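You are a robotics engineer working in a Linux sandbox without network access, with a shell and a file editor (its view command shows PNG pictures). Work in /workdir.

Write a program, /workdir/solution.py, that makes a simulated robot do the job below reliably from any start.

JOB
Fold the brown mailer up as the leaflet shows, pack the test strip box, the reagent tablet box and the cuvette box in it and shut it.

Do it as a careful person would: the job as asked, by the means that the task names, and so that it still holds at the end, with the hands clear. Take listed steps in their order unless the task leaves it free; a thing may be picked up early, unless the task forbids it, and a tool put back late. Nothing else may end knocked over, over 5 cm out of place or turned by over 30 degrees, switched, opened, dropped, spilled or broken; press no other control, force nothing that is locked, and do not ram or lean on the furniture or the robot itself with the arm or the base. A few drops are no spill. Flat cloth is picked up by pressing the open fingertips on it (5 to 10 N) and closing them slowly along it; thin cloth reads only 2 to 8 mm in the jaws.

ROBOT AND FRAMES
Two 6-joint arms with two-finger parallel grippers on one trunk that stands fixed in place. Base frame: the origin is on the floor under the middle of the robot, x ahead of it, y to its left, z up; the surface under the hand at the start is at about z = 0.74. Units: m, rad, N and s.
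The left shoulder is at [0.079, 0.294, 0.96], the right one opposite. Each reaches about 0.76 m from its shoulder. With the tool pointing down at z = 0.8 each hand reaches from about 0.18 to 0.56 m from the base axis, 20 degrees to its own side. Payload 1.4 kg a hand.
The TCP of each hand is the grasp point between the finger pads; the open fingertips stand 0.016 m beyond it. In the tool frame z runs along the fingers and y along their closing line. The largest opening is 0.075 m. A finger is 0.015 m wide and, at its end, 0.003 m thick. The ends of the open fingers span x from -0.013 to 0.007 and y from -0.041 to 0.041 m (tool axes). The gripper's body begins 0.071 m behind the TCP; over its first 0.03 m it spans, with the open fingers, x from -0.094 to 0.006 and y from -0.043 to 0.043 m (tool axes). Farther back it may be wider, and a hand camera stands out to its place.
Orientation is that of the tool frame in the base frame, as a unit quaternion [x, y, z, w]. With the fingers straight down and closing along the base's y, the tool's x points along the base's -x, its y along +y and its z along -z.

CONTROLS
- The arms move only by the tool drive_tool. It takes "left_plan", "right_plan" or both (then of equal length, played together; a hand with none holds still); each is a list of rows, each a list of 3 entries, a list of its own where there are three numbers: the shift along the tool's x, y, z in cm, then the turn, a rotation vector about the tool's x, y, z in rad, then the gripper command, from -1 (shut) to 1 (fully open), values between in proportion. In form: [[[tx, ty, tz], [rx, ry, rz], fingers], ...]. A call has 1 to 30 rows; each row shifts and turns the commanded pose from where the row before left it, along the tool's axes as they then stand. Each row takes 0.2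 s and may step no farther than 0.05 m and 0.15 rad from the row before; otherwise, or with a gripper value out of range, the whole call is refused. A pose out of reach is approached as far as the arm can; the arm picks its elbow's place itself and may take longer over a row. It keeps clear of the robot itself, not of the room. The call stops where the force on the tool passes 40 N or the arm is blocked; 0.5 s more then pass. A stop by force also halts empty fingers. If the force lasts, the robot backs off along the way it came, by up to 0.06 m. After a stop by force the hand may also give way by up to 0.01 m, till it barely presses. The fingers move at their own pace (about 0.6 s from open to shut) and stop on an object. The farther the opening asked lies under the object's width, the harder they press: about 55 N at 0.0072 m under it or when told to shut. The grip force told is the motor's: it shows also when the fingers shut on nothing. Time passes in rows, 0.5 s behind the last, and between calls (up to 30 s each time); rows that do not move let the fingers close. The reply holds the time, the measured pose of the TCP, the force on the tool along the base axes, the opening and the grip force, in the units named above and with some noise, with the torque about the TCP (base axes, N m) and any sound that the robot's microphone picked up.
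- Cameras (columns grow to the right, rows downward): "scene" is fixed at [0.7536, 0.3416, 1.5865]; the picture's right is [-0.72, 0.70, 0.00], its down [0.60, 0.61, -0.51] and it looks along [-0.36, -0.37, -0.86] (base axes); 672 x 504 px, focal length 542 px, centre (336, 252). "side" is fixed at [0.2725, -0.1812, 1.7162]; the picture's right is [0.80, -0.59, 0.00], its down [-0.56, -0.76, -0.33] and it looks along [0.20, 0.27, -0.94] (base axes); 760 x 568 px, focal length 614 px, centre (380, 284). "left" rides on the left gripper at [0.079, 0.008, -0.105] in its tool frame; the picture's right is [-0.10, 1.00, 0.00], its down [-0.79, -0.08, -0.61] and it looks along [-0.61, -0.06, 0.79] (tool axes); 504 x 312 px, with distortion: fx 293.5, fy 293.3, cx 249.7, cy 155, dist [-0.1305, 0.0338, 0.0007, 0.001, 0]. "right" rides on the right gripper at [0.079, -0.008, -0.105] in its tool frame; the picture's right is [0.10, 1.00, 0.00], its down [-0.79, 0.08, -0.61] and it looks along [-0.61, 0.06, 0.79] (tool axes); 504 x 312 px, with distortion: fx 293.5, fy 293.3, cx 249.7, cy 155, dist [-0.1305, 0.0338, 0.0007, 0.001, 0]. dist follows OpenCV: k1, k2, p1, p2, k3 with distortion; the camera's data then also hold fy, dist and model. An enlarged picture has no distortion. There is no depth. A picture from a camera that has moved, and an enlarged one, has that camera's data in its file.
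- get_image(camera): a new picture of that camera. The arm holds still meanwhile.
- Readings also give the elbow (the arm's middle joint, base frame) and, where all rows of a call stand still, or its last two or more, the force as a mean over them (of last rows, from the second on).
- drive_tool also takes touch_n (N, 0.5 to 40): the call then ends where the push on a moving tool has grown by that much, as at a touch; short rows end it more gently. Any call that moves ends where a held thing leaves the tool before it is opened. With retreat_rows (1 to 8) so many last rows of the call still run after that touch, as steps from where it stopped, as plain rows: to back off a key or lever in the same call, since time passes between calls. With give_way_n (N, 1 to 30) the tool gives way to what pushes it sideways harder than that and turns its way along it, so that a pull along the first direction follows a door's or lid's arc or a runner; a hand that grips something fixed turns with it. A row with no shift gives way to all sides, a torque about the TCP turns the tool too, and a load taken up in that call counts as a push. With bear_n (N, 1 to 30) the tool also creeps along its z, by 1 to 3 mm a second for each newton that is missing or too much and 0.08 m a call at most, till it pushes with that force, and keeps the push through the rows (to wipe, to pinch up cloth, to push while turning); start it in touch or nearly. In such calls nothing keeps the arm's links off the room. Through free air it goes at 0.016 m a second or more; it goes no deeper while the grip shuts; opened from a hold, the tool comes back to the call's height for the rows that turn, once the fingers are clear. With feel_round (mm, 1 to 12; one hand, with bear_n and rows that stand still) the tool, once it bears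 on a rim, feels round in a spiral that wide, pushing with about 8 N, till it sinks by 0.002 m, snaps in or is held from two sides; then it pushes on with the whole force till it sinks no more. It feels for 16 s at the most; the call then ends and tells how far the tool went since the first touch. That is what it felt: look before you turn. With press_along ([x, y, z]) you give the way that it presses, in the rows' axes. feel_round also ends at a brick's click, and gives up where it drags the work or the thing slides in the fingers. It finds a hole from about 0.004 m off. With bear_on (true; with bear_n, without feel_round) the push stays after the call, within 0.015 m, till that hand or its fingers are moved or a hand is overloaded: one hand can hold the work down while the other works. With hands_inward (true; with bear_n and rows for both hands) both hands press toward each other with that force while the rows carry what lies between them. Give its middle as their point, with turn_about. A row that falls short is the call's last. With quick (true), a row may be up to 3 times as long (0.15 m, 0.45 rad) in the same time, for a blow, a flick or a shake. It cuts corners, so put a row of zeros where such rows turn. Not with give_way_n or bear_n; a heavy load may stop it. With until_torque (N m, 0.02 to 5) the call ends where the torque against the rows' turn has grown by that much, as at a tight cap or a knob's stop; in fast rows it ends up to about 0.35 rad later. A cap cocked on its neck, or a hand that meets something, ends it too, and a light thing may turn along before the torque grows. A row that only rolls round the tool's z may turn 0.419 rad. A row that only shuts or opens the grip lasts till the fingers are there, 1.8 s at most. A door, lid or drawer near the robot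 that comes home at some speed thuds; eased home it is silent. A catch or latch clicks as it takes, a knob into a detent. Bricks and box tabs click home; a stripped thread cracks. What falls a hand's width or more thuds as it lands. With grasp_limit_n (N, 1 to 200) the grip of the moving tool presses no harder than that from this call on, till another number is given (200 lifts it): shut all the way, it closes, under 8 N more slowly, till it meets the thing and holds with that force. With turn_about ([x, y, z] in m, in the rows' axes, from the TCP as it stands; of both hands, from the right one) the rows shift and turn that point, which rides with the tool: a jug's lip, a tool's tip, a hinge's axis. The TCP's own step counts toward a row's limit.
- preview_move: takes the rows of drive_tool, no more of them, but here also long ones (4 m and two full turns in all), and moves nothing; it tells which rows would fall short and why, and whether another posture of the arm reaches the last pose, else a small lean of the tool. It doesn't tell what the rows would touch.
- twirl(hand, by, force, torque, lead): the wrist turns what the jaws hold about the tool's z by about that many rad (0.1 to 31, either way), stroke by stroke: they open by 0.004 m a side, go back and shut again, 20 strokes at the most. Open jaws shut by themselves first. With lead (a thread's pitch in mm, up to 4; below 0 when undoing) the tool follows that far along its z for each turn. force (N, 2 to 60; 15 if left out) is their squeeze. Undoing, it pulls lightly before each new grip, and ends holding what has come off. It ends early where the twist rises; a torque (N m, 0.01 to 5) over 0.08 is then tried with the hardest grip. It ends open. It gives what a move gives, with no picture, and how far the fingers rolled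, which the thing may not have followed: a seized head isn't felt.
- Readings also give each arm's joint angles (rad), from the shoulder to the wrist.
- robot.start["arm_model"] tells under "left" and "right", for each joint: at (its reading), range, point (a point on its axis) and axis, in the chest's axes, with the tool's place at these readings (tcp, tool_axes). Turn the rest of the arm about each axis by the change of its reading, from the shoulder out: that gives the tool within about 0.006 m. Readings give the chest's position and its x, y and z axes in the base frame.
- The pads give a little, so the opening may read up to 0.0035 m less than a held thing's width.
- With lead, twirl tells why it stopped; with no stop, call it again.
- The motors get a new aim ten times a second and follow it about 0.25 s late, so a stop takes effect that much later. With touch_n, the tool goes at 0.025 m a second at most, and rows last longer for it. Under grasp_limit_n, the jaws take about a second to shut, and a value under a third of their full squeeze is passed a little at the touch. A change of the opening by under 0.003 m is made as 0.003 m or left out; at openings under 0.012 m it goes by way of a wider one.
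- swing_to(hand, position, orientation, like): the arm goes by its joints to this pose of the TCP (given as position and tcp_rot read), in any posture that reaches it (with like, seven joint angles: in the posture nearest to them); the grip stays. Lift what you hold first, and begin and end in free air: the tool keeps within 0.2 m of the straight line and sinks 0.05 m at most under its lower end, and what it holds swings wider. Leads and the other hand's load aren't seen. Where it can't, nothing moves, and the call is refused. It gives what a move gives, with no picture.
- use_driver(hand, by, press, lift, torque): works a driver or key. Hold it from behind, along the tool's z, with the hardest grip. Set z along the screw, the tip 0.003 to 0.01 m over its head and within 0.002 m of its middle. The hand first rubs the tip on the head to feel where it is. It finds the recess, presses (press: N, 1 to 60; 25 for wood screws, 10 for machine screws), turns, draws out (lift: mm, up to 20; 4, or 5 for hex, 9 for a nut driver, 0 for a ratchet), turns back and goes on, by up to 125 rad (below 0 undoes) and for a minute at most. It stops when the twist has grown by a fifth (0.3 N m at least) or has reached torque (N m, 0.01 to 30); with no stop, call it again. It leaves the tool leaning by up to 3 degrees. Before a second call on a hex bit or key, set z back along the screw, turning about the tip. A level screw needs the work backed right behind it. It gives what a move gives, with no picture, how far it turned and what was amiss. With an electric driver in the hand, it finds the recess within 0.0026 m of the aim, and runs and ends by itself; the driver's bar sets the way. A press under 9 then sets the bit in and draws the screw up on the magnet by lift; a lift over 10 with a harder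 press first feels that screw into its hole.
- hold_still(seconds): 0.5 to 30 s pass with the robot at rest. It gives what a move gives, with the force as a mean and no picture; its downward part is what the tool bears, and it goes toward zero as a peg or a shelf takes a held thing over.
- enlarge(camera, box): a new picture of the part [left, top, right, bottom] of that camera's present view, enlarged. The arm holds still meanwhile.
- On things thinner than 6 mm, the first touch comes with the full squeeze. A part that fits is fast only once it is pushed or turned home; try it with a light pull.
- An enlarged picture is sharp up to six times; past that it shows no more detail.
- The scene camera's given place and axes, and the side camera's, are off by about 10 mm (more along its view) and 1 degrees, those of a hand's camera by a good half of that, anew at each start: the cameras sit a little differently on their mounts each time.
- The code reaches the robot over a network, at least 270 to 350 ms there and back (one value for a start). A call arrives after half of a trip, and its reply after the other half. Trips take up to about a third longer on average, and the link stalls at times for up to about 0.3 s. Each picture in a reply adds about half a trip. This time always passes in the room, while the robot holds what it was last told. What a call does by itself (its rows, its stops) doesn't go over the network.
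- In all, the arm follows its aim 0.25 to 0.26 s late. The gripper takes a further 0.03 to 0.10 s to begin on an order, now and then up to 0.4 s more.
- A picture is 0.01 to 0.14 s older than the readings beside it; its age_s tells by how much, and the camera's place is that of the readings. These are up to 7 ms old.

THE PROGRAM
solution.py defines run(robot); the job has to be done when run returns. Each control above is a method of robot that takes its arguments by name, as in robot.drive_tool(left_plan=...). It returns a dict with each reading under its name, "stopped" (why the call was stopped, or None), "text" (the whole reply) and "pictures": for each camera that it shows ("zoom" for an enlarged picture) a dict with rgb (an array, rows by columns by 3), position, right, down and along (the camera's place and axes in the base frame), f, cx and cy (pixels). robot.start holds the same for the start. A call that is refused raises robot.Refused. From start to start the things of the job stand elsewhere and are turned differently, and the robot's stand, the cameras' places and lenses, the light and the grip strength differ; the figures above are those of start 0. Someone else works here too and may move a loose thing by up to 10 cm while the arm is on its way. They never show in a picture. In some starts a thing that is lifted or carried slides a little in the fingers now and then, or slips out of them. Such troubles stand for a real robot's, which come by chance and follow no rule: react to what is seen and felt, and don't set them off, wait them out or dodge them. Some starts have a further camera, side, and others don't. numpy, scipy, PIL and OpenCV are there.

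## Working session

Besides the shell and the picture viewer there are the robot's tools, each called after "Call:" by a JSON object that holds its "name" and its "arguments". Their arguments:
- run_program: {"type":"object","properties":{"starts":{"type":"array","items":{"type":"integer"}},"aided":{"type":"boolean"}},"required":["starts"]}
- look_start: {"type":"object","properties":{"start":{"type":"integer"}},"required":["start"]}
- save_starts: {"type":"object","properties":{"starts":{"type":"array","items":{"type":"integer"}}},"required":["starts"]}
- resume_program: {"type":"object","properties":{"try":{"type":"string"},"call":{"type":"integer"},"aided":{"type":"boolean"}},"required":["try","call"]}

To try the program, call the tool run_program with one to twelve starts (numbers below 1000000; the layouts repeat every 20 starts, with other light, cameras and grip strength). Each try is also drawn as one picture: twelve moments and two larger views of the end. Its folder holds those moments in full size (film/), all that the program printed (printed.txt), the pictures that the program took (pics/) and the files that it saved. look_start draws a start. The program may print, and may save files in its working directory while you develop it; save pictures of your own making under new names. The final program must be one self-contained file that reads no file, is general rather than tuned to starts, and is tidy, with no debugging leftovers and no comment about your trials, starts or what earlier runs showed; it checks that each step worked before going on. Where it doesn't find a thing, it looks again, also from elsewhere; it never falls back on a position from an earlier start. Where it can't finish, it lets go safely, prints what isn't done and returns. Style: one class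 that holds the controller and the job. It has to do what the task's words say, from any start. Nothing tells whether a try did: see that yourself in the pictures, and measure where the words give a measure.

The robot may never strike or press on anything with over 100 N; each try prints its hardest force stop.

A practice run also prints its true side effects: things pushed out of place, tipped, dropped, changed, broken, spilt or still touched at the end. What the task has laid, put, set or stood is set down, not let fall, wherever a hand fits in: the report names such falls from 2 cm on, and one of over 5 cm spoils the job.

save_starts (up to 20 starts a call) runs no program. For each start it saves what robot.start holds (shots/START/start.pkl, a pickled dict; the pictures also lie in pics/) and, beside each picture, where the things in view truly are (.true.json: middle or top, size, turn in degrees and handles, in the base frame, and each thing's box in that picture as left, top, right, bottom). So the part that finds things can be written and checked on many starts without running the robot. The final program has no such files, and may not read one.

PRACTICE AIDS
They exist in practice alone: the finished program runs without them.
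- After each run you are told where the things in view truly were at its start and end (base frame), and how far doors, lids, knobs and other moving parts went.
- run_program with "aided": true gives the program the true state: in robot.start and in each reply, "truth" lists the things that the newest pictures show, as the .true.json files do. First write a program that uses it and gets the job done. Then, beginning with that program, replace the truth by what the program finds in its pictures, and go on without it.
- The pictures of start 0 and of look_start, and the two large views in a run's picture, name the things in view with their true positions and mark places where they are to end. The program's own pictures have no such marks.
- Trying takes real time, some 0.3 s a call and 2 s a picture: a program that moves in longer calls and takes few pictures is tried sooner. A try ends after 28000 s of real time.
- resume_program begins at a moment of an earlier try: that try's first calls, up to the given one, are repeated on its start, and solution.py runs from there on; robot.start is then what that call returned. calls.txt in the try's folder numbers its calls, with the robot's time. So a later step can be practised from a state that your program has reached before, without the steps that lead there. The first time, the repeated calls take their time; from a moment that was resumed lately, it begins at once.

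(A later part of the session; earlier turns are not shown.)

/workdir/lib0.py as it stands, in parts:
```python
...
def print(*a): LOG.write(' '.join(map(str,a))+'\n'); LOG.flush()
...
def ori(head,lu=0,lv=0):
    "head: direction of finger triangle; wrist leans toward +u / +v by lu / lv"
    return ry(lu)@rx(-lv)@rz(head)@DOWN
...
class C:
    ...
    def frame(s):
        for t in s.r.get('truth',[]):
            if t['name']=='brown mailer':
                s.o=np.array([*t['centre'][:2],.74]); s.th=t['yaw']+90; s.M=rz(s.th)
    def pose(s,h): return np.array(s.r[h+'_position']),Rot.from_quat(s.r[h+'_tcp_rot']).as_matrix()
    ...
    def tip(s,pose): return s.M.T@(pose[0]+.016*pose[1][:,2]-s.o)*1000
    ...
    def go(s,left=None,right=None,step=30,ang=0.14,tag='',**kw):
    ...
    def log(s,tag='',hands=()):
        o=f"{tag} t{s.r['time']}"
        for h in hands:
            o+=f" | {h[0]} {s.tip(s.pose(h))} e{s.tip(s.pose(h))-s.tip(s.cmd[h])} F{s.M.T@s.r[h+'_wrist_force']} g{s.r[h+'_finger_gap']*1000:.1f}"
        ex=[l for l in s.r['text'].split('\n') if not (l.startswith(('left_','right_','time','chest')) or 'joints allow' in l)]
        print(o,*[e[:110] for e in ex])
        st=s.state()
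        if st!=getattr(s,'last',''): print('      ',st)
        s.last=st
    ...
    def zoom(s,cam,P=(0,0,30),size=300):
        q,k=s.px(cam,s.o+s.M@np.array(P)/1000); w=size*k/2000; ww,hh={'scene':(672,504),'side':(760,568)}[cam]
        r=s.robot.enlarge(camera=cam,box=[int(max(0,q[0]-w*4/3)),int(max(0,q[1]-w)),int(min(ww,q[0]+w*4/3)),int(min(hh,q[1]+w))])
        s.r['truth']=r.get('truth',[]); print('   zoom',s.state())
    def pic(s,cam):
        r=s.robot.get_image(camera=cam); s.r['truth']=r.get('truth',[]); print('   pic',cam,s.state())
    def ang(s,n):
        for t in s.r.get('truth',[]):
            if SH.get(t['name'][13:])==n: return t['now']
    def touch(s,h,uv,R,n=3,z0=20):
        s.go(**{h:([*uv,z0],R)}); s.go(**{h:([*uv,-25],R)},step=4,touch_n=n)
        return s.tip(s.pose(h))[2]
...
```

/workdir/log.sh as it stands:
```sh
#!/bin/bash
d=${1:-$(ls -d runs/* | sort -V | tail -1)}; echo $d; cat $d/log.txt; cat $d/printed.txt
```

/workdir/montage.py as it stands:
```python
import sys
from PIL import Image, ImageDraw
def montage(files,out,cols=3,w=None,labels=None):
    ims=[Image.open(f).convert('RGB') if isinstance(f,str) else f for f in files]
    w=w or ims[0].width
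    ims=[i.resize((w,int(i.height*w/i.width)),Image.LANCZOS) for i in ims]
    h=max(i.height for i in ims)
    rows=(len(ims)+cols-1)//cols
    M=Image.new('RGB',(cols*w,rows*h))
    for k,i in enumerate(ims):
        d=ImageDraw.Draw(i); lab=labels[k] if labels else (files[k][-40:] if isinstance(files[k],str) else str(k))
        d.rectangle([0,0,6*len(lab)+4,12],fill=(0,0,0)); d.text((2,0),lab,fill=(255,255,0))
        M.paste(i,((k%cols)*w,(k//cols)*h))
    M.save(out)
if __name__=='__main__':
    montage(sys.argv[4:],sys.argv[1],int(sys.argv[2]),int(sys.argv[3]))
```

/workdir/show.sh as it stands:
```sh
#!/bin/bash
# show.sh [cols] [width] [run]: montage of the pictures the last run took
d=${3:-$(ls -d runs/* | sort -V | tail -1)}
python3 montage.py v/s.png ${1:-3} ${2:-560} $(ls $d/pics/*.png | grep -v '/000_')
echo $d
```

```bash
cd /workdir; ./log.sh; ./show.sh 3 560
```

```text
runs/005_start0
press t7.8 | l [ 0.7 19.3  8.2] e[ 0.7 -0.7  6.3] F[-0.7  2.1 18.2] g74.6
       M[0. 0. 1.] 0 tilt0 
   pic scene M[0. 0. 1.] 0 tilt0 
VARIANT 60 1 z 0.8967353329460295
in t16.4 | r [  -0.9 -210.8   32.2] e[-0.9  0.5  0.8] F[-1.  -1.1  3. ] g75.0
in t17.8 | r [  -1.  -205.9   32.4] e[-1.  -0.6  1. ] F[ 0.6 -4.   4.5] g74.9
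in t19.1 | r [  -3.2 -199.6   32.5] e[-3.2 -0.3  1.1] F[-0.5 -3.7  5.4] g74.9
       M[0.3 5.4 1. ] -2 tilt0 
in t20.4 | r [  -4.4 -193.2   33. ] e[-4.4  0.   1.6] F[-0.9 -5.5  4.3] g75.0
       M[ 0.2 11.7  1. ] -4 tilt0 
up t22.0 | r [  -1.9 -192.3   40.9] e[-1.9  0.2 -0.5] F[ 1.2 -0.3 -3.1] g75.0
       M[ 1.1 12.   1. ] -3 tilt0 
up t23.5 | r [  -0.3 -190.    48.8] e[-0.3  0.5 -0.3] F[ 0.3 -1.3 -1.8] g75.0
up t25.0 | r [  -0.7 -186.8   56.7] e[-0.7  0.3  0.3] F[ 1.3  1.  -2.5] g75.0
       M[ 0.2 11.7  1. ] -3 tilt0 
   zoom M[ 0.2 11.7  1. ] -3 tilt0 
back t27.4 | r [  -1.  -231.2   60.3] e[-1.   0.1 -2.2] F[-0.8  0.4  0.1] g75.0
VARIANT 45 1 z 1.4348874459104195
in t34.4 | r [  -1.7 -215.7   26.6] e[ -1.7 -12.2   0.7] F[ 0.6 -2.7  4.7] g74.9 stops so far: 1, the hardest at 53 N stopped in row 6 (right hand): the force on the tool passed its limit at 53 N (the readings are from after the
       M[0. 0. 1.] 0 tilt0 
in t36.7 | r [  -2.2 -200.5   26.9] e[-2.2 -3.   1. ] F[  0.5 -10.7   9.7] g74.9 stops so far: 1, the hardest at 53 N
in t38.2 | r [  -1.4 -199.9   26.8] e[-1.4 -8.4  0.9] F[ 0.4 -6.2  6.9] g74.7 stops so far: 2, the hardest at 53 N stopped in row 2 (right hand): the force on the tool passed its limit at 43 N (the readings are from after the
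in t39.9 | r [  -0.9 -199.4   26.4] e[ -0.9 -14.    0.4] F[ 3.4 -6.3 10.1] g74.7 stops so far: 3, the hardest at 53 N stopped in row 5 (right hand): the force on the tool passed its limit at 53 N (the readings are from after the
up t42.1 | r [  -0.9 -184.7   33.7] e[-0.9  0.1 -2.3] F[-1.  -1.4 -2.1] g75.0 stops so far: 3, the hardest at 53 N
       M[0.2 2.2 2. ] -1 tilt0 
up t43.7 | r [  -1.9 -181.9   42.3] e[-1.9  0.8 -1.4] F[ 1.4  0.3 -1.3] g75.0 stops so far: 3, the hardest at 53 N
up t45.1 | r [  -1.9 -178.4   50.2] e[-1.9  0.9 -0.8] F[ 0.2  0.2 -2.2] g75.0 stops so far: 3, the hardest at 53 N
   zoom M[0.2 2.2 2. ] -1 tilt0 
back t47.7 | r [  -2.1 -224.2   55.6] e[-2.1 -0.7 -0.9] F[ 1.6  1.1 -1.4] g75.0 stops so far: 3, the hardest at 53 N
VARIANT 30 1 z 1.4049934694817985
in t54.5 | r [  -4.4 -208.8   15.4] e[ -4.4 -11.3  -2.7] F[  3.6 -17.3  32.9] g74.9 stops so far: 3, the hardest at 53 N
       M[0. 0. 2.] 0 tilt0 
in t55.9 | r [  -2.9 -208.8   16.7] e[ -2.9 -17.3  -1.5] F[ 2.1 -4.7 17.3] g74.7 stops so far: 4, the hardest at 53 N stopped in row 2 (right hand): the force on the tool passed its limit at 43 N (the readings are from after the
in t58.2 | r [  -2.5 -208.1   15.6] e[ -2.5 -22.6  -2.6] F[ 1.3 -4.9 18.2] g74.7 stops so far: 5, the hardest at 53 N stopped in row 8 (right hand): the force on the tool passed its limit at 47 N (the readings are from after the
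in t60.6 | r [  -2.4 -207.7   14.7] e[ -2.4 -28.2  -3.4] F[ 1.7 -5.6 16.1] g74.7 stops so far: 6, the hardest at 53 N stopped in row 8 (right hand): the force on the tool passed its limit at 45 N (the readings are from after the
up t63.7 | r [  -2.6 -205.    15.2] e[ -2.6 -26.2 -13. ] F[  5.6 -15.2  21.3] g75.0 stops so far: 6, the hardest at 53 N
up t65.2 | r [  -2.5 -178.2   30.6] e[-2.5 -1.5 -5.3] F[ 0.5  0.4 -2.5] g75.0 stops so far: 6, the hardest at 53 N
up t66.7 | r [  -0.9 -173.4   38.9] e[-0.9 -0.  -4.2] F[ 0.2  0.1 -2.2] g75.0 stops so far: 6, the hardest at 53 N
   zoom M[0. 0. 2.] 0 tilt0 
back t69.1 | r [  -0.7 -217.3   45. ] e[-0.7  0.3 -3.7] F[ 1.6  1.1 -1.4] g75.0 stops so far: 6, the hardest at 53 N
VARIANT 15 1 z 0.7564593050130579
in t75.8 | r [  -3.9 -206.2    7.7] e[ -3.9 -12.4  -0.8] F[ 0.8 -6.6 11.6] g75.0 stops so far: 6, the hardest at 53 N
in t77.0 | r [  -4.1 -205.6    7. ] e[ -4.1 -17.8  -1.5] F[ 2.6 -6.5 13.8] g75.0 stops so far: 6, the hardest at 53 N
in t78.4 | r [  -4.2 -204.9    5.9] e[ -4.2 -23.1  -2.5] F[ 1.2 -8.9 10.7] g75.0 stops so far: 6, the hardest at 53 N
in t79.7 | r [  -4.6 -204.1    4.6] e[ -4.6 -28.3  -3.9] F[ 3.2 -9.7 15.1] g75.0 stops so far: 6, the hardest at 53 N
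up t81.3 | r [  -2.7 -177.5   16.8] e[-2.7 -2.4 -1.6] F[-0.2 -0.5 -1.7] g75.0 stops so far: 6, the hardest at 53 N
       M[0.1 2.2 2. ] 0 tilt0 
up t82.8 | r [  -2.1 -174.2   23.9] e[-2.1 -1.2 -2.3] F[-0.5  1.  -2.2] g75.0 stops so far: 6, the hardest at 53 N
up t84.3 | r [  -1.6 -170.6   32.2] e[-1.6 -1.  -1.2] F[-1.  -1.2 -1. ] g75.0 stops so far: 6, the hardest at 53 N
   zoom M[0.1 2.2 2. ] 0 tilt0 
back t86.7 | r [  -2.1 -214.7   37.6] e[-2.1 -1.  -2.1] F[ 1.1  1.8 -0.5] g75.0 stops so far: 6, the hardest at 53 N
VARIANT 30 -1 z -0.11204863588842873
in t93.4 | r [  -5.1 -241.6    0.1] e[ -5.1 -11.6   2.3] F[ 0.3 -2.   5.4] g0.0 stops so far: 7, the hardest at 53 N stopped in row 6 (right hand): the force on the tool passed its limit at 48 N (the readings are from after the
       M[0. 0. 2.] 0 tilt0 
in t95.8 | r [  -5.5 -241.1    0.2] e[ -5.5 -17.1   2.3] F[ 3.7 -1.7  2.9] g0.0 stops so far: 8, the hardest at 53 N stopped in row 6 (right hand): the force on the tool passed its limit at 46 N (the readings are from after the
in t98.5 | r [  -4.9 -234.8    0.1] e[ -4.9 -16.8   2.2] F[ 4.1 -2.3  3.8] g0.0 stops so far: 9, the hardest at 53 N stopped in row 8 (right hand): the force on the tool passed its limit at 45 N (the readings are from after the
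in t101.0 | r [  -2.1 -209.6    1.4] e[-2.1  2.4  3.5] F[ 1.3 -1.3  4. ] g0.1 stops so far: 9, the hardest at 53 N
       M[ 3.1 13.3  1. ] 0 tilt0 
up t102.7 | r [  -0.5 -210.     9.9] e[-0.5  1.3  2. ] F[-0.3 -1.2 -1.4] g0.0 stops so far: 9, the hardest at 53 N
       M[ 2.7 14.2  2. ] 0 tilt0 
up t104.1 | r [  -0.  -208.7   18.6] e[-0.   0.5  3. ] F[-0.1 -0.6 -2.4] g0.0 stops so far: 9, the hardest at 53 N
up t105.6 | r [  -0.9 -205.7   24.8] e[-0.9  0.1  1.9] F[ 0.2 -0.6 -1.9] g0.0 stops so far: 9, the hardest at 53 N
   zoom M[ 2.7 14.2  2. ] 0 tilt0 
back t108.2 | r [   1.5 -250.2   32.1] e[ 1.5 -0.2  2.1] F[0.3 0.9 0.1] g0.0 stops so far: 9, the hardest at 53 N
real 174.95720601081848
runs/005_start0
```

View /workdir/v/s.png

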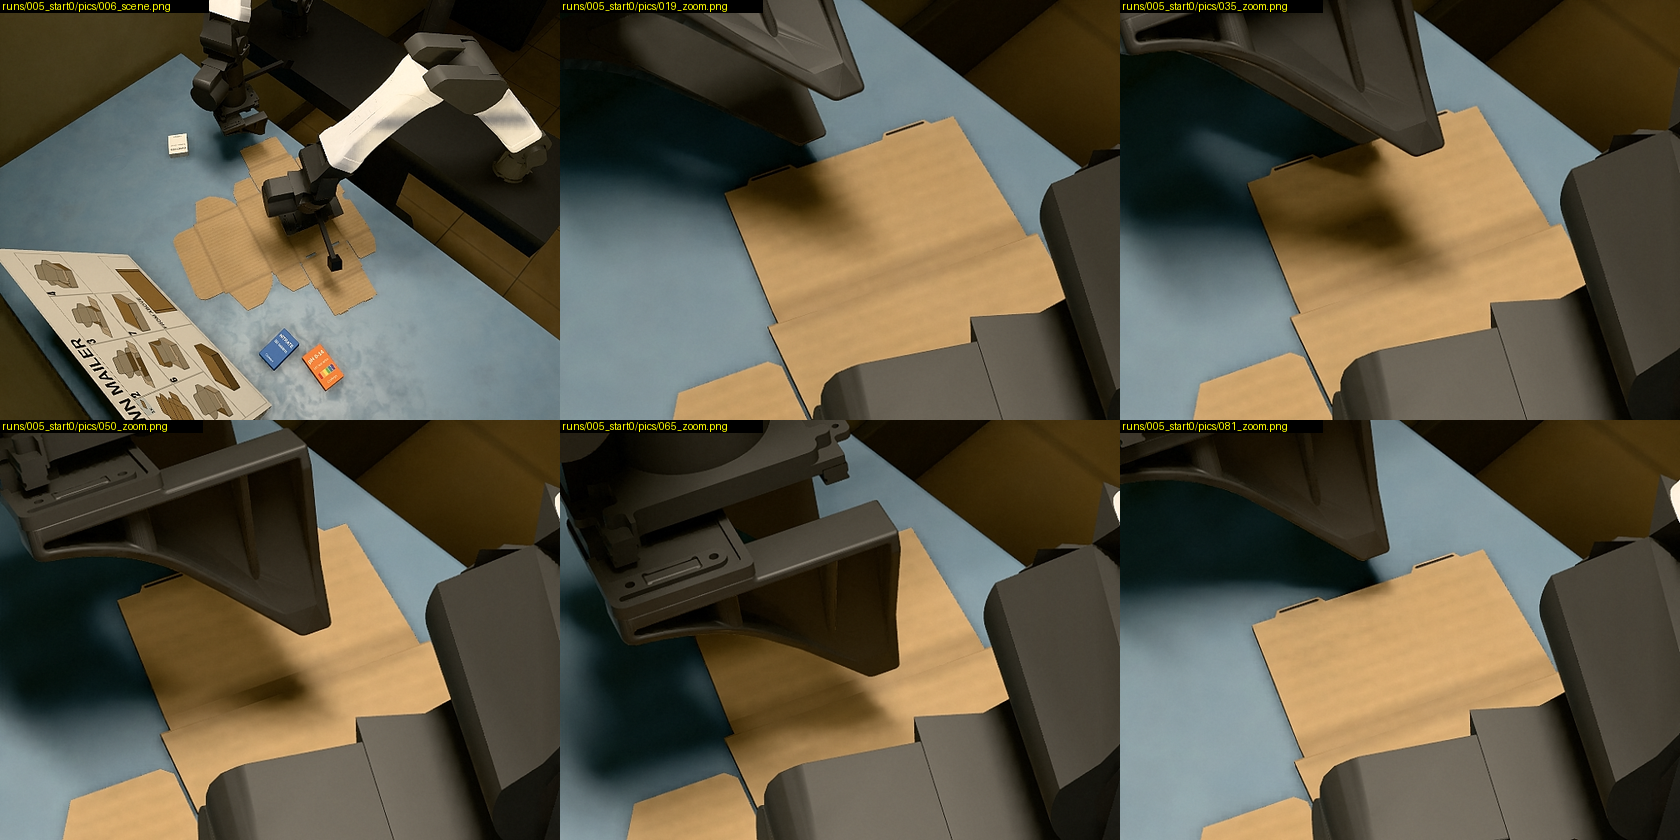

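```bash
cd /workdir; sed -i "s/if not (l.startswith(('left_','right_','time','chest'))/if not (l.startswith(('left_','right_','time','chest','stops so'))/" lib0.py
cat lib0.py > solution.py; cat >> solution.py <<'E'
def run(robot):
    c=C(robot)
    RL=ori(-90,0,25)
    c.go(left=([0,0,60],RL,1),right=([0,-240,60],ori(0),1))
    z=c.touch('left',[0,0],RL,5)
    c.go(left=([0,0,z-12],RL),tag='press')
    c.pic('scene')
    for lean,g,dz in ((15,1,0),(30,1,0),(5,1,0)):
        c.frame()
        R=ori(0,0,-lean); off=R@np.array([0,-(g+1)*18.75,0])
        c.go(right=(np.array([0,-235,30])-off,R,g))
        z=c.touch('right',(np.array([0,-235,0])-off)[:2],R,2,z0=12-off[2])+off[2]
        print('VARIANT',lean,g,'z',z,off)
        for v in (-235,-226,-220,-214):
            c.go(right=(np.array([0,v,z+.7])-off,R),step=2,tag='in')
        c.log('',['left'])
        for h in (2,4,7,12,20):
            c.go(right=(np.array([0,-214+h*h/80,z+h])-off,R),step=2,tag='up')
        c.go(right=(np.array([0,-250,30])-off,R),step=10,tag='back')
    print('real',time.time()-T0)
E
```

```text
(no output)
```

Call:
{"name": "run_program", "arguments": {"starts": [0], "aided": true}}

```text
start 0: the program ran to its end; ended at 66 s after 44 calls; force stops 0; side effects: kit box is still touched; picture: runs/006_start0/film.png
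truly, at the start (base frame, m): brown mailer middle [0.381, 0.035, 0.741], turned -109.0 degrees; test strip box middle [0.588, 0.28, 0.748], turned 170.0 degrees; brown mailer inside top [0.385, 0.033, 0.743], turned -109.0 degrees; reagent tablet box middle [0.62, 0.202, 0.749], turned 89.0 degrees; cuvette box middle [0.45, -0.307, 0.748], turned -36.0 degrees; brown mailer right outer wall middle [0.34, -0.088, 0.741], turned to -0.0 degrees (shut 90.0, open 0.0); brown mailer right wall top middle [0.329, -0.12, 0.741], turned to 0.0 degrees (shut 90.0, open 0.0); brown mailer left front ear middle [0.34, 0.174, 0.741], turned to -0.0 degrees (shut 90.0, open 0.0); brown mailer right inner wall middle [0.318, -0.151, 0.741], turned to 0.0 degrees (shut 90.0, open 0.0); brown mailer right front ear middle [0.264, -0.051, 0.741], turned to -0.0 degrees (shut 90.0, open 0.0); brown mailer left wall top middle [0.432, 0.189, 0.741], turned to 0.0 degrees (shut 90.0, open 0.0); brown mailer left outer wall middle [0.422, 0.157, 0.741], turned to -0.0 degrees (shut 90.0, open 0.0); brown mailer right back ear middle [0.422, -0.104, 0.741], turned to 0.0 degrees (shut 90.0, open 0.0); brown mailer left inner wall middle [0.443, 0.221, 0.741], turned to 0.0 degrees (shut 90.0, open 0.0); brown mailer front wall middle [0.301, 0.061, 0.741], turned to 0.0 degrees (shut 90.0, open 0.0); brown mailer back wall middle [0.461, 0.008, 0.741], turned to -0.0 degrees (shut 90.0, open 0.0)
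truly, at the end (base frame, m): brown mailer middle [0.381, 0.034, 0.741], turned -109.0 degrees; test strip box middle [0.588, 0.28, 0.748], turned 170.0 degrees; brown mailer inside top [0.385, 0.033, 0.743], turned -109.0 degrees; reagent tablet box middle [0.62, 0.202, 0.749], turned 89.0 degrees; cuvette box middle [0.45, -0.307, 0.748], turned -36.0 degrees; brown mailer right inner wall middle [0.319, -0.152, 0.742], turned to -0.0 degrees (shut 90.0, open 0.0); brown mailer right wall top middle [0.329, -0.12, 0.742], turned to -0.0 degrees (shut 90.0, open 0.0); brown mailer back wall middle [0.461, 0.008, 0.742], turned to 0.0 degrees (shut 90.0, open 0.0); brown mailer front wall middle [0.301, 0.061, 0.741], turned to -0.0 degrees (shut 90.0, open 0.0); brown mailer right outer wall middle [0.34, -0.088, 0.742], turned to 0.0 degrees (shut 90.0, open 0.0); brown mailer left outer wall middle [0.422, 0.157, 0.742], turned to 0.0 degrees (shut 90.0, open 0.0); brown mailer left back ear middle [0.497, 0.121, 0.742], turned to 0.0 degrees (shut 90.0, open 0.0); brown mailer right front ear middle [0.264, -0.052, 0.741], turned to -0.0 degrees (shut 90.0, open 0.0); brown mailer left front ear middle [0.34, 0.173, 0.741], turned to -0.0 degrees (shut 90.0, open 0.0); brown mailer right back ear middle [0.422, -0.105, 0.742], turned to 0.0 degrees (shut 90.0, open 0.0); brown mailer left wall top middle [0.433, 0.189, 0.742], turned to -0.0 degrees (shut 90.0, open 0.0)
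truly, parts that move: brown mailer right outer wall turns from 90 (shut) to 0 (open) degrees: -0 at the start, -0 to -0 on the way, 0 at the end; brown mailer right wall top turns from 90 (shut) to 0 (open) degrees: 0 at the start, 0 to 0 on the way, -0 at the end; brown mailer left front ear turns from 90 (shut) to 0 (open) degrees: -0 at the start, -0 to -0 on the way, -0 at the end; brown mailer right inner wall turns from 90 (shut) to 0 (open) degrees: 0 at the start, 0 to 0 on the way, -0 at the end; brown mailer right front ear turns from 90 (shut) to 0 (open) degrees: -0 at the start, -0 to -0 on the way, -0 at the end; brown mailer left wall top turns from 90 (shut) to 0 (open) degrees: 0 at the start, 0 to 0 on the way, -0 at the end; brown mailer left outer wall turns from 90 (shut) to 0 (open) degrees: -0 at the start, -0 to -0 on the way, 0 at the end; brown mailer right back ear turns from 90 (shut) to 0 (open) degrees: 0 at the start, 0 to 0 on the way, 0 at the end
```

```bash
cd /workdir; ./log.sh
```

```text
runs/006_start0
press t7.8 | l [0.7 0.1 7.8] e[0.7 0.1 8.8] F[-2.9  2.6 21.1] g74.5
       M[0. 0. 1.] 0 tilt0 
   pic scene M[0. 0. 1.] 0 tilt0 
VARIANT 15 1 z 8.522913019772426 [  0.  -36.2  -9.7]
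in t13.1 | r [  -1.1 -197.9   19.9] e[-1.1  0.9  1. ] F[-1.5  0.3 -0.4] g75.0
in t15.0 | r [  -0.9 -188.2   20.5] e[-0.9  1.6  1.5] F[-1.2 -0.9  0.1] g75.0
in t16.5 | r [  -1.9 -182.7   20.2] e[-1.9  1.1  1.2] F[-2.1 -1.6  0.6] g75.0
in t18.0 | r [  -2.2 -176.3   20.5] e[-2.2  1.5  1.5] F[-1.5 -1.8  0.8] g75.0
 t18.0 | l [ 1.4  0.3 10.1] e[ 1.4  0.3 11.1] F[-2.4  1.   5.4] g74.9
up t19.1 | r [  -2.4 -176.4   21.9] e[-2.4  1.3  1.6] F[ 2.5  0.8 -1.6] g75.0
up t20.4 | r [  -2.  -177.    23.3] e[-2.   0.6  1.1] F[-0.6  0.6 -1.8] g75.0
up t21.6 | r [  -1.4 -175.7   26.6] e[-1.4  1.5  1.3] F[ 2.4  1.4 -2.4] g75.0
up t23.1 | r [  -1.7 -175.8   30.2] e[-1.7  0.2  0. ] F[-0.5 -0.1 -1.5] g75.0
up t25.0 | r [  -1.7 -172.1   39.8] e[-1.7  0.7  1.5] F[ 0.4 -0.1 -2.3] g75.0
back t26.9 | r [  -0.7 -213.1   41.4] e[-0.7  0.7  1.7] F[ 1.3  1.  -0.6] g75.0
VARIANT 30 1 z 3.8752271178174524 [  0.  -32.5 -18.7]
in t32.1 | r [  -1.4 -201.5   23.1] e[-1.4  1.  -0.2] F[ 1.4  0.  -1.7] g75.0
       M[0. 0. 2.] 0 tilt0 
in t34.0 | r [  -2.2 -193.9   24. ] e[-2.2 -0.4  0.7] F[-0.6 -1.5  1.4] g75.0
in t35.5 | r [  -2.6 -187.8   23.1] e[-2.6 -0.3 -0.2] F[-0.2 -1.5  0.9] g75.0
in t37.0 | r [  -3.7 -181.5   23.7] e[-3.7 -0.   0.4] F[-0.9 -1.5  1.4] g75.0
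       M[0. 0. 1.] 0 tilt0 
 t37.0 | l [ 1.7  0.6 11.1] e[ 1.7  0.6 12.1] F[-2.6  1.1  1. ] g75.0
up t38.0 | r [  -2.7 -181.1   24.7] e[-2.7  0.4  0.1] F[ 1.1 -0.5 -1.2] g75.0
up t39.3 | r [  -2.9 -181.    26.5] e[-2.9  0.3 -0.2] F[ 1.8 -0.9 -1.1] g75.0
up t40.7 | r [  -2.4 -180.1   30. ] e[-2.4  0.8  0.3] F[ 0.1 -0.6 -0.4] g75.0
up t42.2 | r [  -1.9 -178.9   35.2] e[-1.9  0.8  0.5] F[ 1.1 -0.1 -1.1] g75.0
up t44.1 | r [  -1.6 -176.2   43.3] e[-1.6  0.3  0.6] F[-0.3  0.2 -0.9] g75.0
back t46.0 | r [  -1.7 -216.9   47.6] e[-1.7  0.6 -1.1] F[ 1.7  2.3 -0.3] g75.0
       M[ 0.3 -0.9  1. ] 0 tilt0 
VARIANT 5 1 z 6.596216687485066 [  0.  -37.4  -3.3]
in t51.6 | r [  -2.2 -198.    11.4] e[-2.2 -0.3  0.8] F[ 1.8  2.2 -2.1] g75.0
       M[0. 0. 1.] 0 tilt0 
in t53.5 | r [  -1.8 -187.1   10.8] e[-1.8  1.5  0.2] F[ 1.9  0.9 -1.7] g75.0
in t55.0 | r [  -1.6 -181.5   11.2] e[-1.6  1.1  0.6] F[-1.7 -2.4  0.8] g75.0
in t56.6 | r [  -2.3 -177.3   10.5] e[-2.3 -0.6 -0.1] F[-1.  -2.3  0.9] g75.0
 t56.6 | l [ 1.7  1.7 11.5] e[ 2.1  0.8 12.5] F[-1.3 -0.2 -0.2] g75.0
up t57.7 | r [  -2.6 -177.1   11.1] e[-2.6 -0.5 -0.8] F[ 1.   0.5 -1.5] g75.0
up t59.0 | r [  -2.7 -176.1   12.8] e[-2.7  0.4 -1.1] F[ 0.3 -0.6 -2.2] g75.0
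up t60.3 | r [  -2.1 -175.2   16.1] e[-2.1  0.8 -0.8] F[ 0.5 -0.7 -0.7] g75.0
up t61.8 | r [  -2.1 -173.3   21. ] e[-2.1  1.5 -0.9] F[ 1.3  1.  -3.1] g75.0
up t63.8 | r [  -2.3 -171.1   30. ] e[-2.3  0.5  0.1] F[ 0.6 -0.2 -2.2] g75.0
back t65.7 | r [  -2.1 -211.7   33.2] e[-2.1  1.  -0.1] F[ 2.4  2.7 -1. ] g75.0
real 131.1857795715332
```

```bash
cd /workdir; python3 - <<'E'
s=open('lib0.py').read()
s=s.replace("CAMS={}","""    def hold(s,h,uv,R,n=15,z0=14):
        s.go(**{h:([*uv,z0],R)}); s.go(**{h:([*uv,-25],R)},step=4,touch_n=4)
        d=(s.cmd[h][1].T@[0,0,-1.]).tolist()
        s.r=s.robot.drive_tool(**{h+'_plan':[[[0,0,0],[0,0,0],float(s.grip[h])]]*6},bear_n=n,bear_on=True,press_along=d)
        s.cmd[h]=s.pose(h); s.log('hold',[h])
CAMS={}""")
open('lib0.py','w').write(s)
E
cat lib0.py > solution.py; cat >> solution.py <<'E'
def run(robot):
    c=C(robot)
    RL=ori(-90,0,25)
    c.go(left=([0,0,60],RL,1),right=([0,-240,60],ori(0),1))
    c.hold('left',[0,0],RL,20)
    c.pic('scene')
    for lean,g,dz in ((15,1,0),(30,1,0),(5,1,0)):
        c.frame()
        R=ori(0,0,-lean); off=R@np.array([0,-(g+1)*18.75,0])
        c.go(right=(np.array([0,-235,30])-off,R,g))
        c.go(right=(np.array([0,-235,-3])-off,R,g),step=10,tag='down')
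        z=c.tip(c.pose('right'))[2]+off[2]
        print('VARIANT',lean,g,'z',z,off)
        for v in (-235,-226,-220,-214):
            c.go(right=(np.array([0,v,z+.3])-off,R),step=3,tag='in')
        c.log('',['left'])
        for h in (2,4,7,12):
            c.go(right=(np.array([0,-214+h*h/80,z+h])-off,R),step=3,tag='up')
        if (c.ang('ri') or 0)+(c.ang('ro') or 0)>3: break
        c.go(right=(np.array([0,-250,30])-off,R),step=20,tag='back')
    print('real',time.time()-T0)
E
```

```text
(no output)
```

Call:
{"name": "run_program", "arguments": {"starts": [0], "aided": true}}

```text
start 0: the program ran to its end; ended at 22 s after 15 calls; force stops 0; side effects: kit box is still touched; kit box right inner is still touched; picture: runs/007_start0/film.png
truly, at the start (base frame, m): brown mailer middle [0.381, 0.035, 0.741], turned -109.0 degrees; test strip box middle [0.588, 0.28, 0.748], turned 170.0 degrees; brown mailer inside top [0.385, 0.033, 0.743], turned -109.0 degrees; reagent tablet box middle [0.62, 0.202, 0.749], turned 89.0 degrees; cuvette box middle [0.45, -0.307, 0.748], turned -36.0 degrees; brown mailer right outer wall middle [0.34, -0.088, 0.741], turned to -0.0 degrees (shut 90.0, open 0.0); brown mailer right wall top middle [0.329, -0.12, 0.741], turned to 0.0 degrees (shut 90.0, open 0.0); brown mailer left front ear middle [0.34, 0.174, 0.741], turned to -0.0 degrees (shut 90.0, open 0.0); brown mailer right inner wall middle [0.318, -0.151, 0.741], turned to 0.0 degrees (shut 90.0, open 0.0); brown mailer right front ear middle [0.264, -0.051, 0.741], turned to -0.0 degrees (shut 90.0, open 0.0); brown mailer left wall top middle [0.432, 0.189, 0.741], turned to 0.0 degrees (shut 90.0, open 0.0); brown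 mailer left outer wall middle [0.422, 0.157, 0.741], turned to -0.0 degrees (shut 90.0, open 0.0); brown mailer right back ear middle [0.422, -0.104, 0.741], turned to 0.0 degrees (shut 90.0, open 0.0); brown mailer left inner wall middle [0.443, 0.221, 0.741], turned to 0.0 degrees (shut 90.0, open 0.0); brown mailer front wall middle [0.301, 0.061, 0.741], turned to 0.0 degrees (shut 90.0, open 0.0); brown mailer back wall middle [0.461, 0.008, 0.741], turned to -0.0 degrees (shut 90.0, open 0.0)
truly, at the end (base frame, m): brown mailer middle [0.381, 0.035, 0.741], turned -109.0 degrees; test strip box middle [0.588, 0.28, 0.748], turned 170.0 degrees; brown mailer inside top [0.385, 0.033, 0.743], turned -109.0 degrees; reagent tablet box middle [0.62, 0.202, 0.749], turned 89.0 degrees; cuvette box middle [0.45, -0.307, 0.748], turned -36.0 degrees; brown mailer right inner wall middle [0.319, -0.151, 0.748], turned to 1.2 degrees (shut 90.0, open 0.0); brown mailer right wall top middle [0.329, -0.12, 0.745], turned to 1.4 degrees (shut 90.0, open 0.0); brown mailer right outer wall middle [0.34, -0.088, 0.743], turned to 2.7 degrees (shut 90.0, open 0.0); brown mailer back wall middle [0.461, 0.008, 0.741], turned to 0.0 degrees (shut 90.0, open 0.0); brown mailer front wall middle [0.301, 0.061, 0.742], turned to -0.0 degrees (shut 90.0, open 0.0); brown mailer right front ear middle [0.264, -0.052, 0.742], turned to -0.0 degrees (shut 90.0, open 0.0); brown mailer left outer wall middle [0.422, 0.157, 0.742], turned to 0.0 degrees (shut 90.0, open 0.0); brown mailer right back ear middle [0.422, -0.104, 0.742], turned to 0.0 degrees (shut 90.0, open 0.0); brown mailer left back ear middle [0.498, 0.121, 0.741], turned to 0.0 degrees (shut 90.0, open 0.0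); brown mailer left front ear middle [0.34, 0.174, 0.742], turned to 0.0 degrees (shut 90.0, open 0.0); brown mailer left wall top middle [0.433, 0.189, 0.742], turned to -0.0 degrees (shut 90.0, open 0.0)
truly, parts that move: brown mailer right outer wall turns from 90 (shut) to 0 (open) degrees: -0 at the start, -0 to 2.7 on the way, 2.7 at the end; brown mailer right wall top turns from 90 (shut) to 0 (open) degrees: 0 at the start, 0 to 1.4 on the way, 1.4 at the end; brown mailer left front ear turns from 90 (shut) to 0 (open) degrees: -0 at the start, -0 to -0 on the way, 0 at the end; brown mailer right inner wall turns from 90 (shut) to 0 (open) degrees: 0 at the start, 0 to 1.2 on the way, 1.2 at the end; brown mailer right front ear turns from 90 (shut) to 0 (open) degrees: -0 at the start, -0 to -0 on the way, -0 at the end; brown mailer left wall top turns from 90 (shut) to 0 (open) degrees: 0 at the start, 0 to 0 on the way, -0 at the end; brown mailer left outer wall turns from 90 (shut) to 0 (open) degrees: -0 at the start, -0 to -0 on the way, 0 at the end; brown mailer right back ear turns from 90 (shut) to 0 (open) degrees: 0 at the start, 0 to 0 on the way, 0 at the end
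```

```bash
cd /workdir; ./log.sh
```

```text
runs/007_start0
hold t8.4 | l [1.8 0.3 7.9] e[0. 0. 0.] F[-2.1  2.2 21.7] g74.6
       M[0. 0. 1.] 0 tilt0 
   pic scene M[0. 0. 1.] 0 tilt0 
down t11.9 | r [  -1.2 -197.1    9.1] e[-1.2  1.7  2.4] F[-1.5 -1.2 10.5] g74.9
VARIANT 15 1 z -0.5726784467028896 [  0.  -36.2  -9.7]
in t13.0 | r [  -1.  -196.8    9.8] e[-1.   2.   0.4] F[-1.6 -1.3  2. ] g75.0
in t14.5 | r [  -1.3 -192.     9.6] e[-1.3 -2.2  0.2] F[-2.4 -1.3  1. ] g75.0
in t15.8 | r [  -2.7 -185.8   10.1] e[-2.7 -2.1  0.7] F[-0.5 -1.7 -1. ] g75.0
in t17.0 | r [  -3.4 -185.1    8.6] e[-3.4 -7.3 -0.8] F[-0.4 -5.8  6.1] g75.0
 t17.0 | l [1.8 0.2 7.6] e[ 0.  -0.1 -0.3] F[-3.8  2.3 21.3] g74.6
up t18.1 | r [  -3.2 -185.1    9. ] e[-3.2 -7.3 -2.1] F[-0.6 -3.9  1.8] g75.0
up t19.2 | r [  -3.1 -184.3    9.8] e[-3.1 -6.7 -3.3] F[ 1.  -2.8 -1.5] g75.0
up t20.5 | r [  -3.1 -184.5   12.3] e[-3.1 -7.3 -3.8] F[ 0.9 -3.1 -2.1] g75.0
       M[0. 0. 1.] 0 tilt0 ro=2 
up t21.8 | r [  -2.9 -184.4   17.7] e[-2.9 -8.4 -3.4] F[-0.  -2.4 -1.6] g75.0
       M[0. 0. 1.] 0 tilt0 ri=1 ro=3 rt=1 
real 54.6073853969574
```

```bash
cd /workdir
cat lib0.py > solution.py; cat >> solution.py <<'E'
def cs(a): return np.cos(np.radians(a)),np.sin(np.radians(a))
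def run(robot):
    c=C(robot)
    RL=ori(-90,0,35)
    R=ori(90,-15,-15); off=R@np.array([0,37.5,0]); off*=-np.sign(off[0])
    V=-35
    c.go(left=([0,80,60],RL,1),right=(np.array([-124,V,50])-off,R,1))
    c.hold('left',[0,80],RL,25)
    c.pic('scene')
    c.go(right=(np.array([-124,V,-3])-off,R),step=10,tag='down')
    z=c.tip(c.pose('right'))[2]+off[2]
    print('z',z,off)
    def P(a,r): return (np.array([-54-r*cs(a)[0],V,z+r*cs(a)[1]])-off,R)
    for u in (-124,-116,-110,-106):
        c.go(right=(np.array([u,V,z+.3])-off,R),step=3,tag='in')
    for a in (5,10,20,30,40,50,60):
        c.go(right=P(a,52),step=3,tag='up%d'%a)
    c.pic('right')
    for a in (60,90,110,130,150):
        if a>60: c.go(right=[P(b,45) for b in range(40,a+1,10)],step=10,tag='fold%d'%a)
        c.go(right=[P(b,50) for b in range(a-10,29,-10)]+[P(30,75)],step=15,tag='rel')
        c.r=robot.hold_still(seconds=2); c.log('still')
    c.zoom('scene')
    print('real',time.time()-T0)
E
```

```text
(no output)
```

Call:
{"name": "run_program", "arguments": {"starts": [0], "aided": true}}

```text
start 0: the program ran to its end; ended at 71 s after 33 calls; force stops 0; side effects: kit box is still touched; picture: runs/008_start0/film.png
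truly, at the start (base frame, m): brown mailer middle [0.381, 0.035, 0.741], turned -109.0 degrees; test strip box middle [0.588, 0.28, 0.748], turned 170.0 degrees; brown mailer inside top [0.385, 0.033, 0.743], turned -109.0 degrees; reagent tablet box middle [0.62, 0.202, 0.749], turned 89.0 degrees; cuvette box middle [0.45, -0.307, 0.748], turned -36.0 degrees; brown mailer right outer wall middle [0.34, -0.088, 0.741], turned to -0.0 degrees (shut 90.0, open 0.0); brown mailer right wall top middle [0.329, -0.12, 0.741], turned to 0.0 degrees (shut 90.0, open 0.0); brown mailer left front ear middle [0.34, 0.174, 0.741], turned to -0.0 degrees (shut 90.0, open 0.0); brown mailer right inner wall middle [0.318, -0.151, 0.741], turned to 0.0 degrees (shut 90.0, open 0.0); brown mailer right front ear middle [0.264, -0.051, 0.741], turned to -0.0 degrees (shut 90.0, open 0.0); brown mailer left wall top middle [0.432, 0.189, 0.741], turned to 0.0 degrees (shut 90.0, open 0.0); brown mailer left outer wall middle [0.422, 0.157, 0.741], turned to -0.0 degrees (shut 90.0, open 0.0); brown mailer right back ear middle [0.422, -0.104, 0.741], turned to 0.0 degrees (shut 90.0, open 0.0); brown mailer left inner wall middle [0.443, 0.221, 0.741], turned to 0.0 degrees (shut 90.0, open 0.0); brown mailer front wall middle [0.301, 0.061, 0.741], turned to 0.0 degrees (shut 90.0, open 0.0); brown mailer back wall middle [0.461, 0.008, 0.741], turned to -0.0 degrees (shut 90.0, open 0.0)
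truly, at the end (base frame, m): brown mailer middle [0.384, 0.027, 0.741], turned -107.0 degrees; test strip box middle [0.588, 0.28, 0.748], turned 170.0 degrees; brown mailer inside top [0.388, 0.026, 0.743], turned -107.0 degrees; reagent tablet box middle [0.62, 0.202, 0.749], turned 89.0 degrees; cuvette box middle [0.45, -0.307, 0.748], turned -36.0 degrees; brown mailer left outer wall middle [0.422, 0.151, 0.742], turned to 0.1 degrees (shut 90.0, open 0.0); brown mailer front wall middle [0.304, 0.052, 0.742], turned to 1.1 degrees (shut 90.0, open 0.0); brown mailer left wall top middle [0.432, 0.183, 0.742], turned to -0.0 degrees (shut 90.0, open 0.0); brown mailer left back ear middle [0.498, 0.117, 0.742], turned to 0.1 degrees (shut 90.0, open 0.0); brown mailer left front ear middle [0.339, 0.165, 0.742], turned to 0.0 degrees (shut 90.0, open 0.0); brown mailer right front ear middle [0.27, -0.062, 0.742], turned to -0.0 degrees (shut 90.0, open 0.0); brown mailer left inner wall middle [0.442, 0.215, 0.742], turned to -0.0 degrees (shut 90.0, open 0.0); brown mailer back wall middle [0.465, 0.003, 0.742], turned to 0.1 degrees (shut 90.0, open 0.0); brown mailer right outer wall middle [0.347, -0.096, 0.742], turned to -0.0 degrees (shut 90.0, open 0.0); brown mailer left lid wing middle [0.577, 0.083, 0.742], turned to 0.0 degrees (shut 90.0, open 0.0); brown mailer right wall top middle [0.337, -0.128, 0.742], turned to -0.0 degrees (shut 90.0, open 0.0)
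truly, parts that move: brown mailer right outer wall turns from 90 (shut) to 0 (open) degrees: -0 at the start, -0 to -0 on the way, -0 at the end; brown mailer right wall top turns from 90 (shut) to 0 (open) degrees: 0 at the start, 0 to 0 on the way, -0 at the end; brown mailer left front ear turns from 90 (shut) to 0 (open) degrees: -0 at the start, -0 to -0 on the way, 0 at the end; brown mailer right inner wall turns from 90 (shut) to 0 (open) degrees: 0 at the start, 0 to 0 on the way, 0 at the end; brown mailer right front ear turns from 90 (shut) to 0 (open) degrees: -0 at the start, -0 to -0 on the way, -0 at the end; brown mailer left wall top turns from 90 (shut) to 0 (open) degrees: 0 at the start, 0 to 0 on the way, -0 at the end; brown mailer left outer wall turns from 90 (shut) to 0 (open) degrees: -0 at the start, -0 to 0.1 on the way, 0.1 at the end; brown mailer right back ear turns from 90 (shut) to 0 (open) degrees: 0 at the start, 0 to 0 on the way, -0 at the end
```

```bash
cd /workdir; ./log.sh
```

```text
runs/008_start0
hold t8.7 | l [ 1.1 78.1  7.2] e[0. 0. 0.] F[-5.9  6.5 25.2] g74.4
       M[0. 0. 1.] 0 tilt0 
   pic scene M[0. 0. 1.] 0 tilt0 
down t11.4 | r [-88.2 -37.2  14.1] e[-0.5 -2.2  7.4] F[-0.9 -5.7 23.7] g74.6
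       M[ 0.3 -0.9  1. ] 0 tilt0 
z 4.409519597495194 [-36.2   0.   -9.7]
in t12.9 | r [-87.1 -36.5  15.9] e[ 0.7 -1.5  1.5] F[-1.1 -1.8  7.9] g74.9
in t14.3 | r [-85.7 -37.   14.4] e[-5.9 -2.   0. ] F[-3.3 -1.   9.5] g75.0
in t15.6 | r [-84.6 -37.   13.5] e[-10.8  -2.   -1. ] F[-5.2 -0.6  5.7] g75.0
in t16.8 | r [-83.6 -37.1  13.1] e[-13.9  -2.1  -1.3] F[-4.6  0.3  3.9] g75.0
up5 t18.1 | r [-77.4 -39.9  14.9] e[-7.9 -4.9 -3.8] F[-2.  -1.3  0.3] g75.0
       M[ 1.9 -2.5  2. ] 1 tilt0 
up10 t19.4 | r [-71.2 -38.7  20.6] e[-2.2 -3.7 -2.5] F[ 0.   1.4 -1.5] g75.0
       M[ 4.1 -2.8  1. ] 2 tilt0 F=1 
up20 t21.0 | r [-67.8 -34.9  30.3] e[-1.1  0.1 -1.6] F[-0.5  2.1 -1.6] g75.0
up30 t22.7 | r [-62.4 -35.9  38.7] e[ 0.4 -0.9 -1.4] F[-0.5  0.6 -2.8] g75.0
       M[ 4.5 -3.8  1. ] 2 tilt0 F=1 
up40 t24.4 | r [-56.6 -35.7  45.7] e[ 1.  -0.7 -1.9] F[-0.1  0.3 -2.2] g75.0
up50 t26.2 | r [-49.4 -36.   52.5] e[ 1.8 -1.  -1.5] F[ 0.   2.7 -0.3] g75.0
up60 t27.8 | r [-41.9 -36.1  56.8] e[ 1.9 -1.1 -2.4] F[ 0.8  0.9 -0.5] g75.0
   pic right M[ 4.5 -3.8  1. ] 2 tilt0 F=1 
rel t30.3 | r [-81.1 -34.9  52.2] e[1.6 0.1 0.6] F[ 0.6  4.5 -1.5] g75.0
still t33.2
fold90 t35.9 | r [-16.9 -34.8  58.6] e[ 0.9  0.2 -0.5] F[-1.  -0.9 -0.3] g75.0
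rel t38.4 | r [-80.9 -34.4  50.5] e[ 1.8  0.6 -1.1] F[ 1.1  2.5 -1.4] g75.0
       M[ 4.8 -4.7  1. ] 2 tilt0 F=1 
still t41.3
fold110 t44.4 | r [ -1.  -37.5  54.6] e[ 1.4 -2.5 -1.8] F[-1.3 -3.5 -0.1] g75.0
rel t47.3 | r [-82.  -36.3  49.6] e[ 0.7 -1.3 -2. ] F[ 0.6  3.9 -1.3] g75.0
still t50.2
fold130 t53.7 | r [ 11.1 -36.5  48.2] e[-0.  -1.5 -0.4] F[-2.2 -1.6  1.7] g75.0
       M[ 5.1 -5.6  1. ] 2 tilt0 F=1 
rel t57.0 | r [-80.6 -36.8  51.2] e[ 2.2 -1.8 -0.4] F[ 0.2  2.1 -1.7] g75.0
still t59.9
fold150 t63.8 | r [ 22.7 -36.   35.9] e[ 1.5 -1.  -0.8] F[-1.7 -2.3 -0.2] g75.0
rel t67.5 | r [-81.7 -35.6  50.5] e[ 1.  -0.6 -1.1] F[ 1.   2.1 -0.8] g75.0
still t70.3
       M[ 5.4 -6.6  1. ] 2 tilt0 F=1 
   zoom M[ 5.4 -6.6  1. ] 2 tilt0 F=1 
real 152.98309993743896
```

```bash
cd /workdir; cat lib0.py > solution.py; cat >> solution.py <<'E'
def cs(a): return np.cos(np.radians(a)),np.sin(np.radians(a))
def run(robot):
    c=C(robot)
    R=ori(0,0,-15); off=R@np.array([0,-37.5,0])
    def P(a,r): return (np.array([0,-98-r*cs(a)[0],r*cs(a)[1]])-off,R)
    for a in (10,20,30,40): c.go(right=P(a,116-a/8),step=8,tag='up%d'%a)
    c.go(right=P(40,140),tag='off')
    c.r=robot.hold_still(seconds=3); c.log('still')
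    c.zoom('scene',(0,-130,30),200)
    R=ori(0,0,-45); off=np.zeros(3)
    c.go(right=([0,-240,10],R,-1))
    c.go(right=([0,-170,10],R,-1),step=15,tag='under')
    for a in (60,90,120):
        c.go(right=[P(b,48) for b in range(20,a+1,10)],step=10,tag='fold%d'%a)
        c.go(right=[P(b,48) for b in range(a-10,19,-10)]+[P(10,60)],step=15,tag='rel')
        c.r=robot.hold_still(seconds=3); c.log('still')
    c.zoom('scene',(0,-100,30),200)
    c.r=robot.hold_still(seconds=10); c.log('still')
    print('real',time.time()-T0)
E
```

```text
(no output)
```

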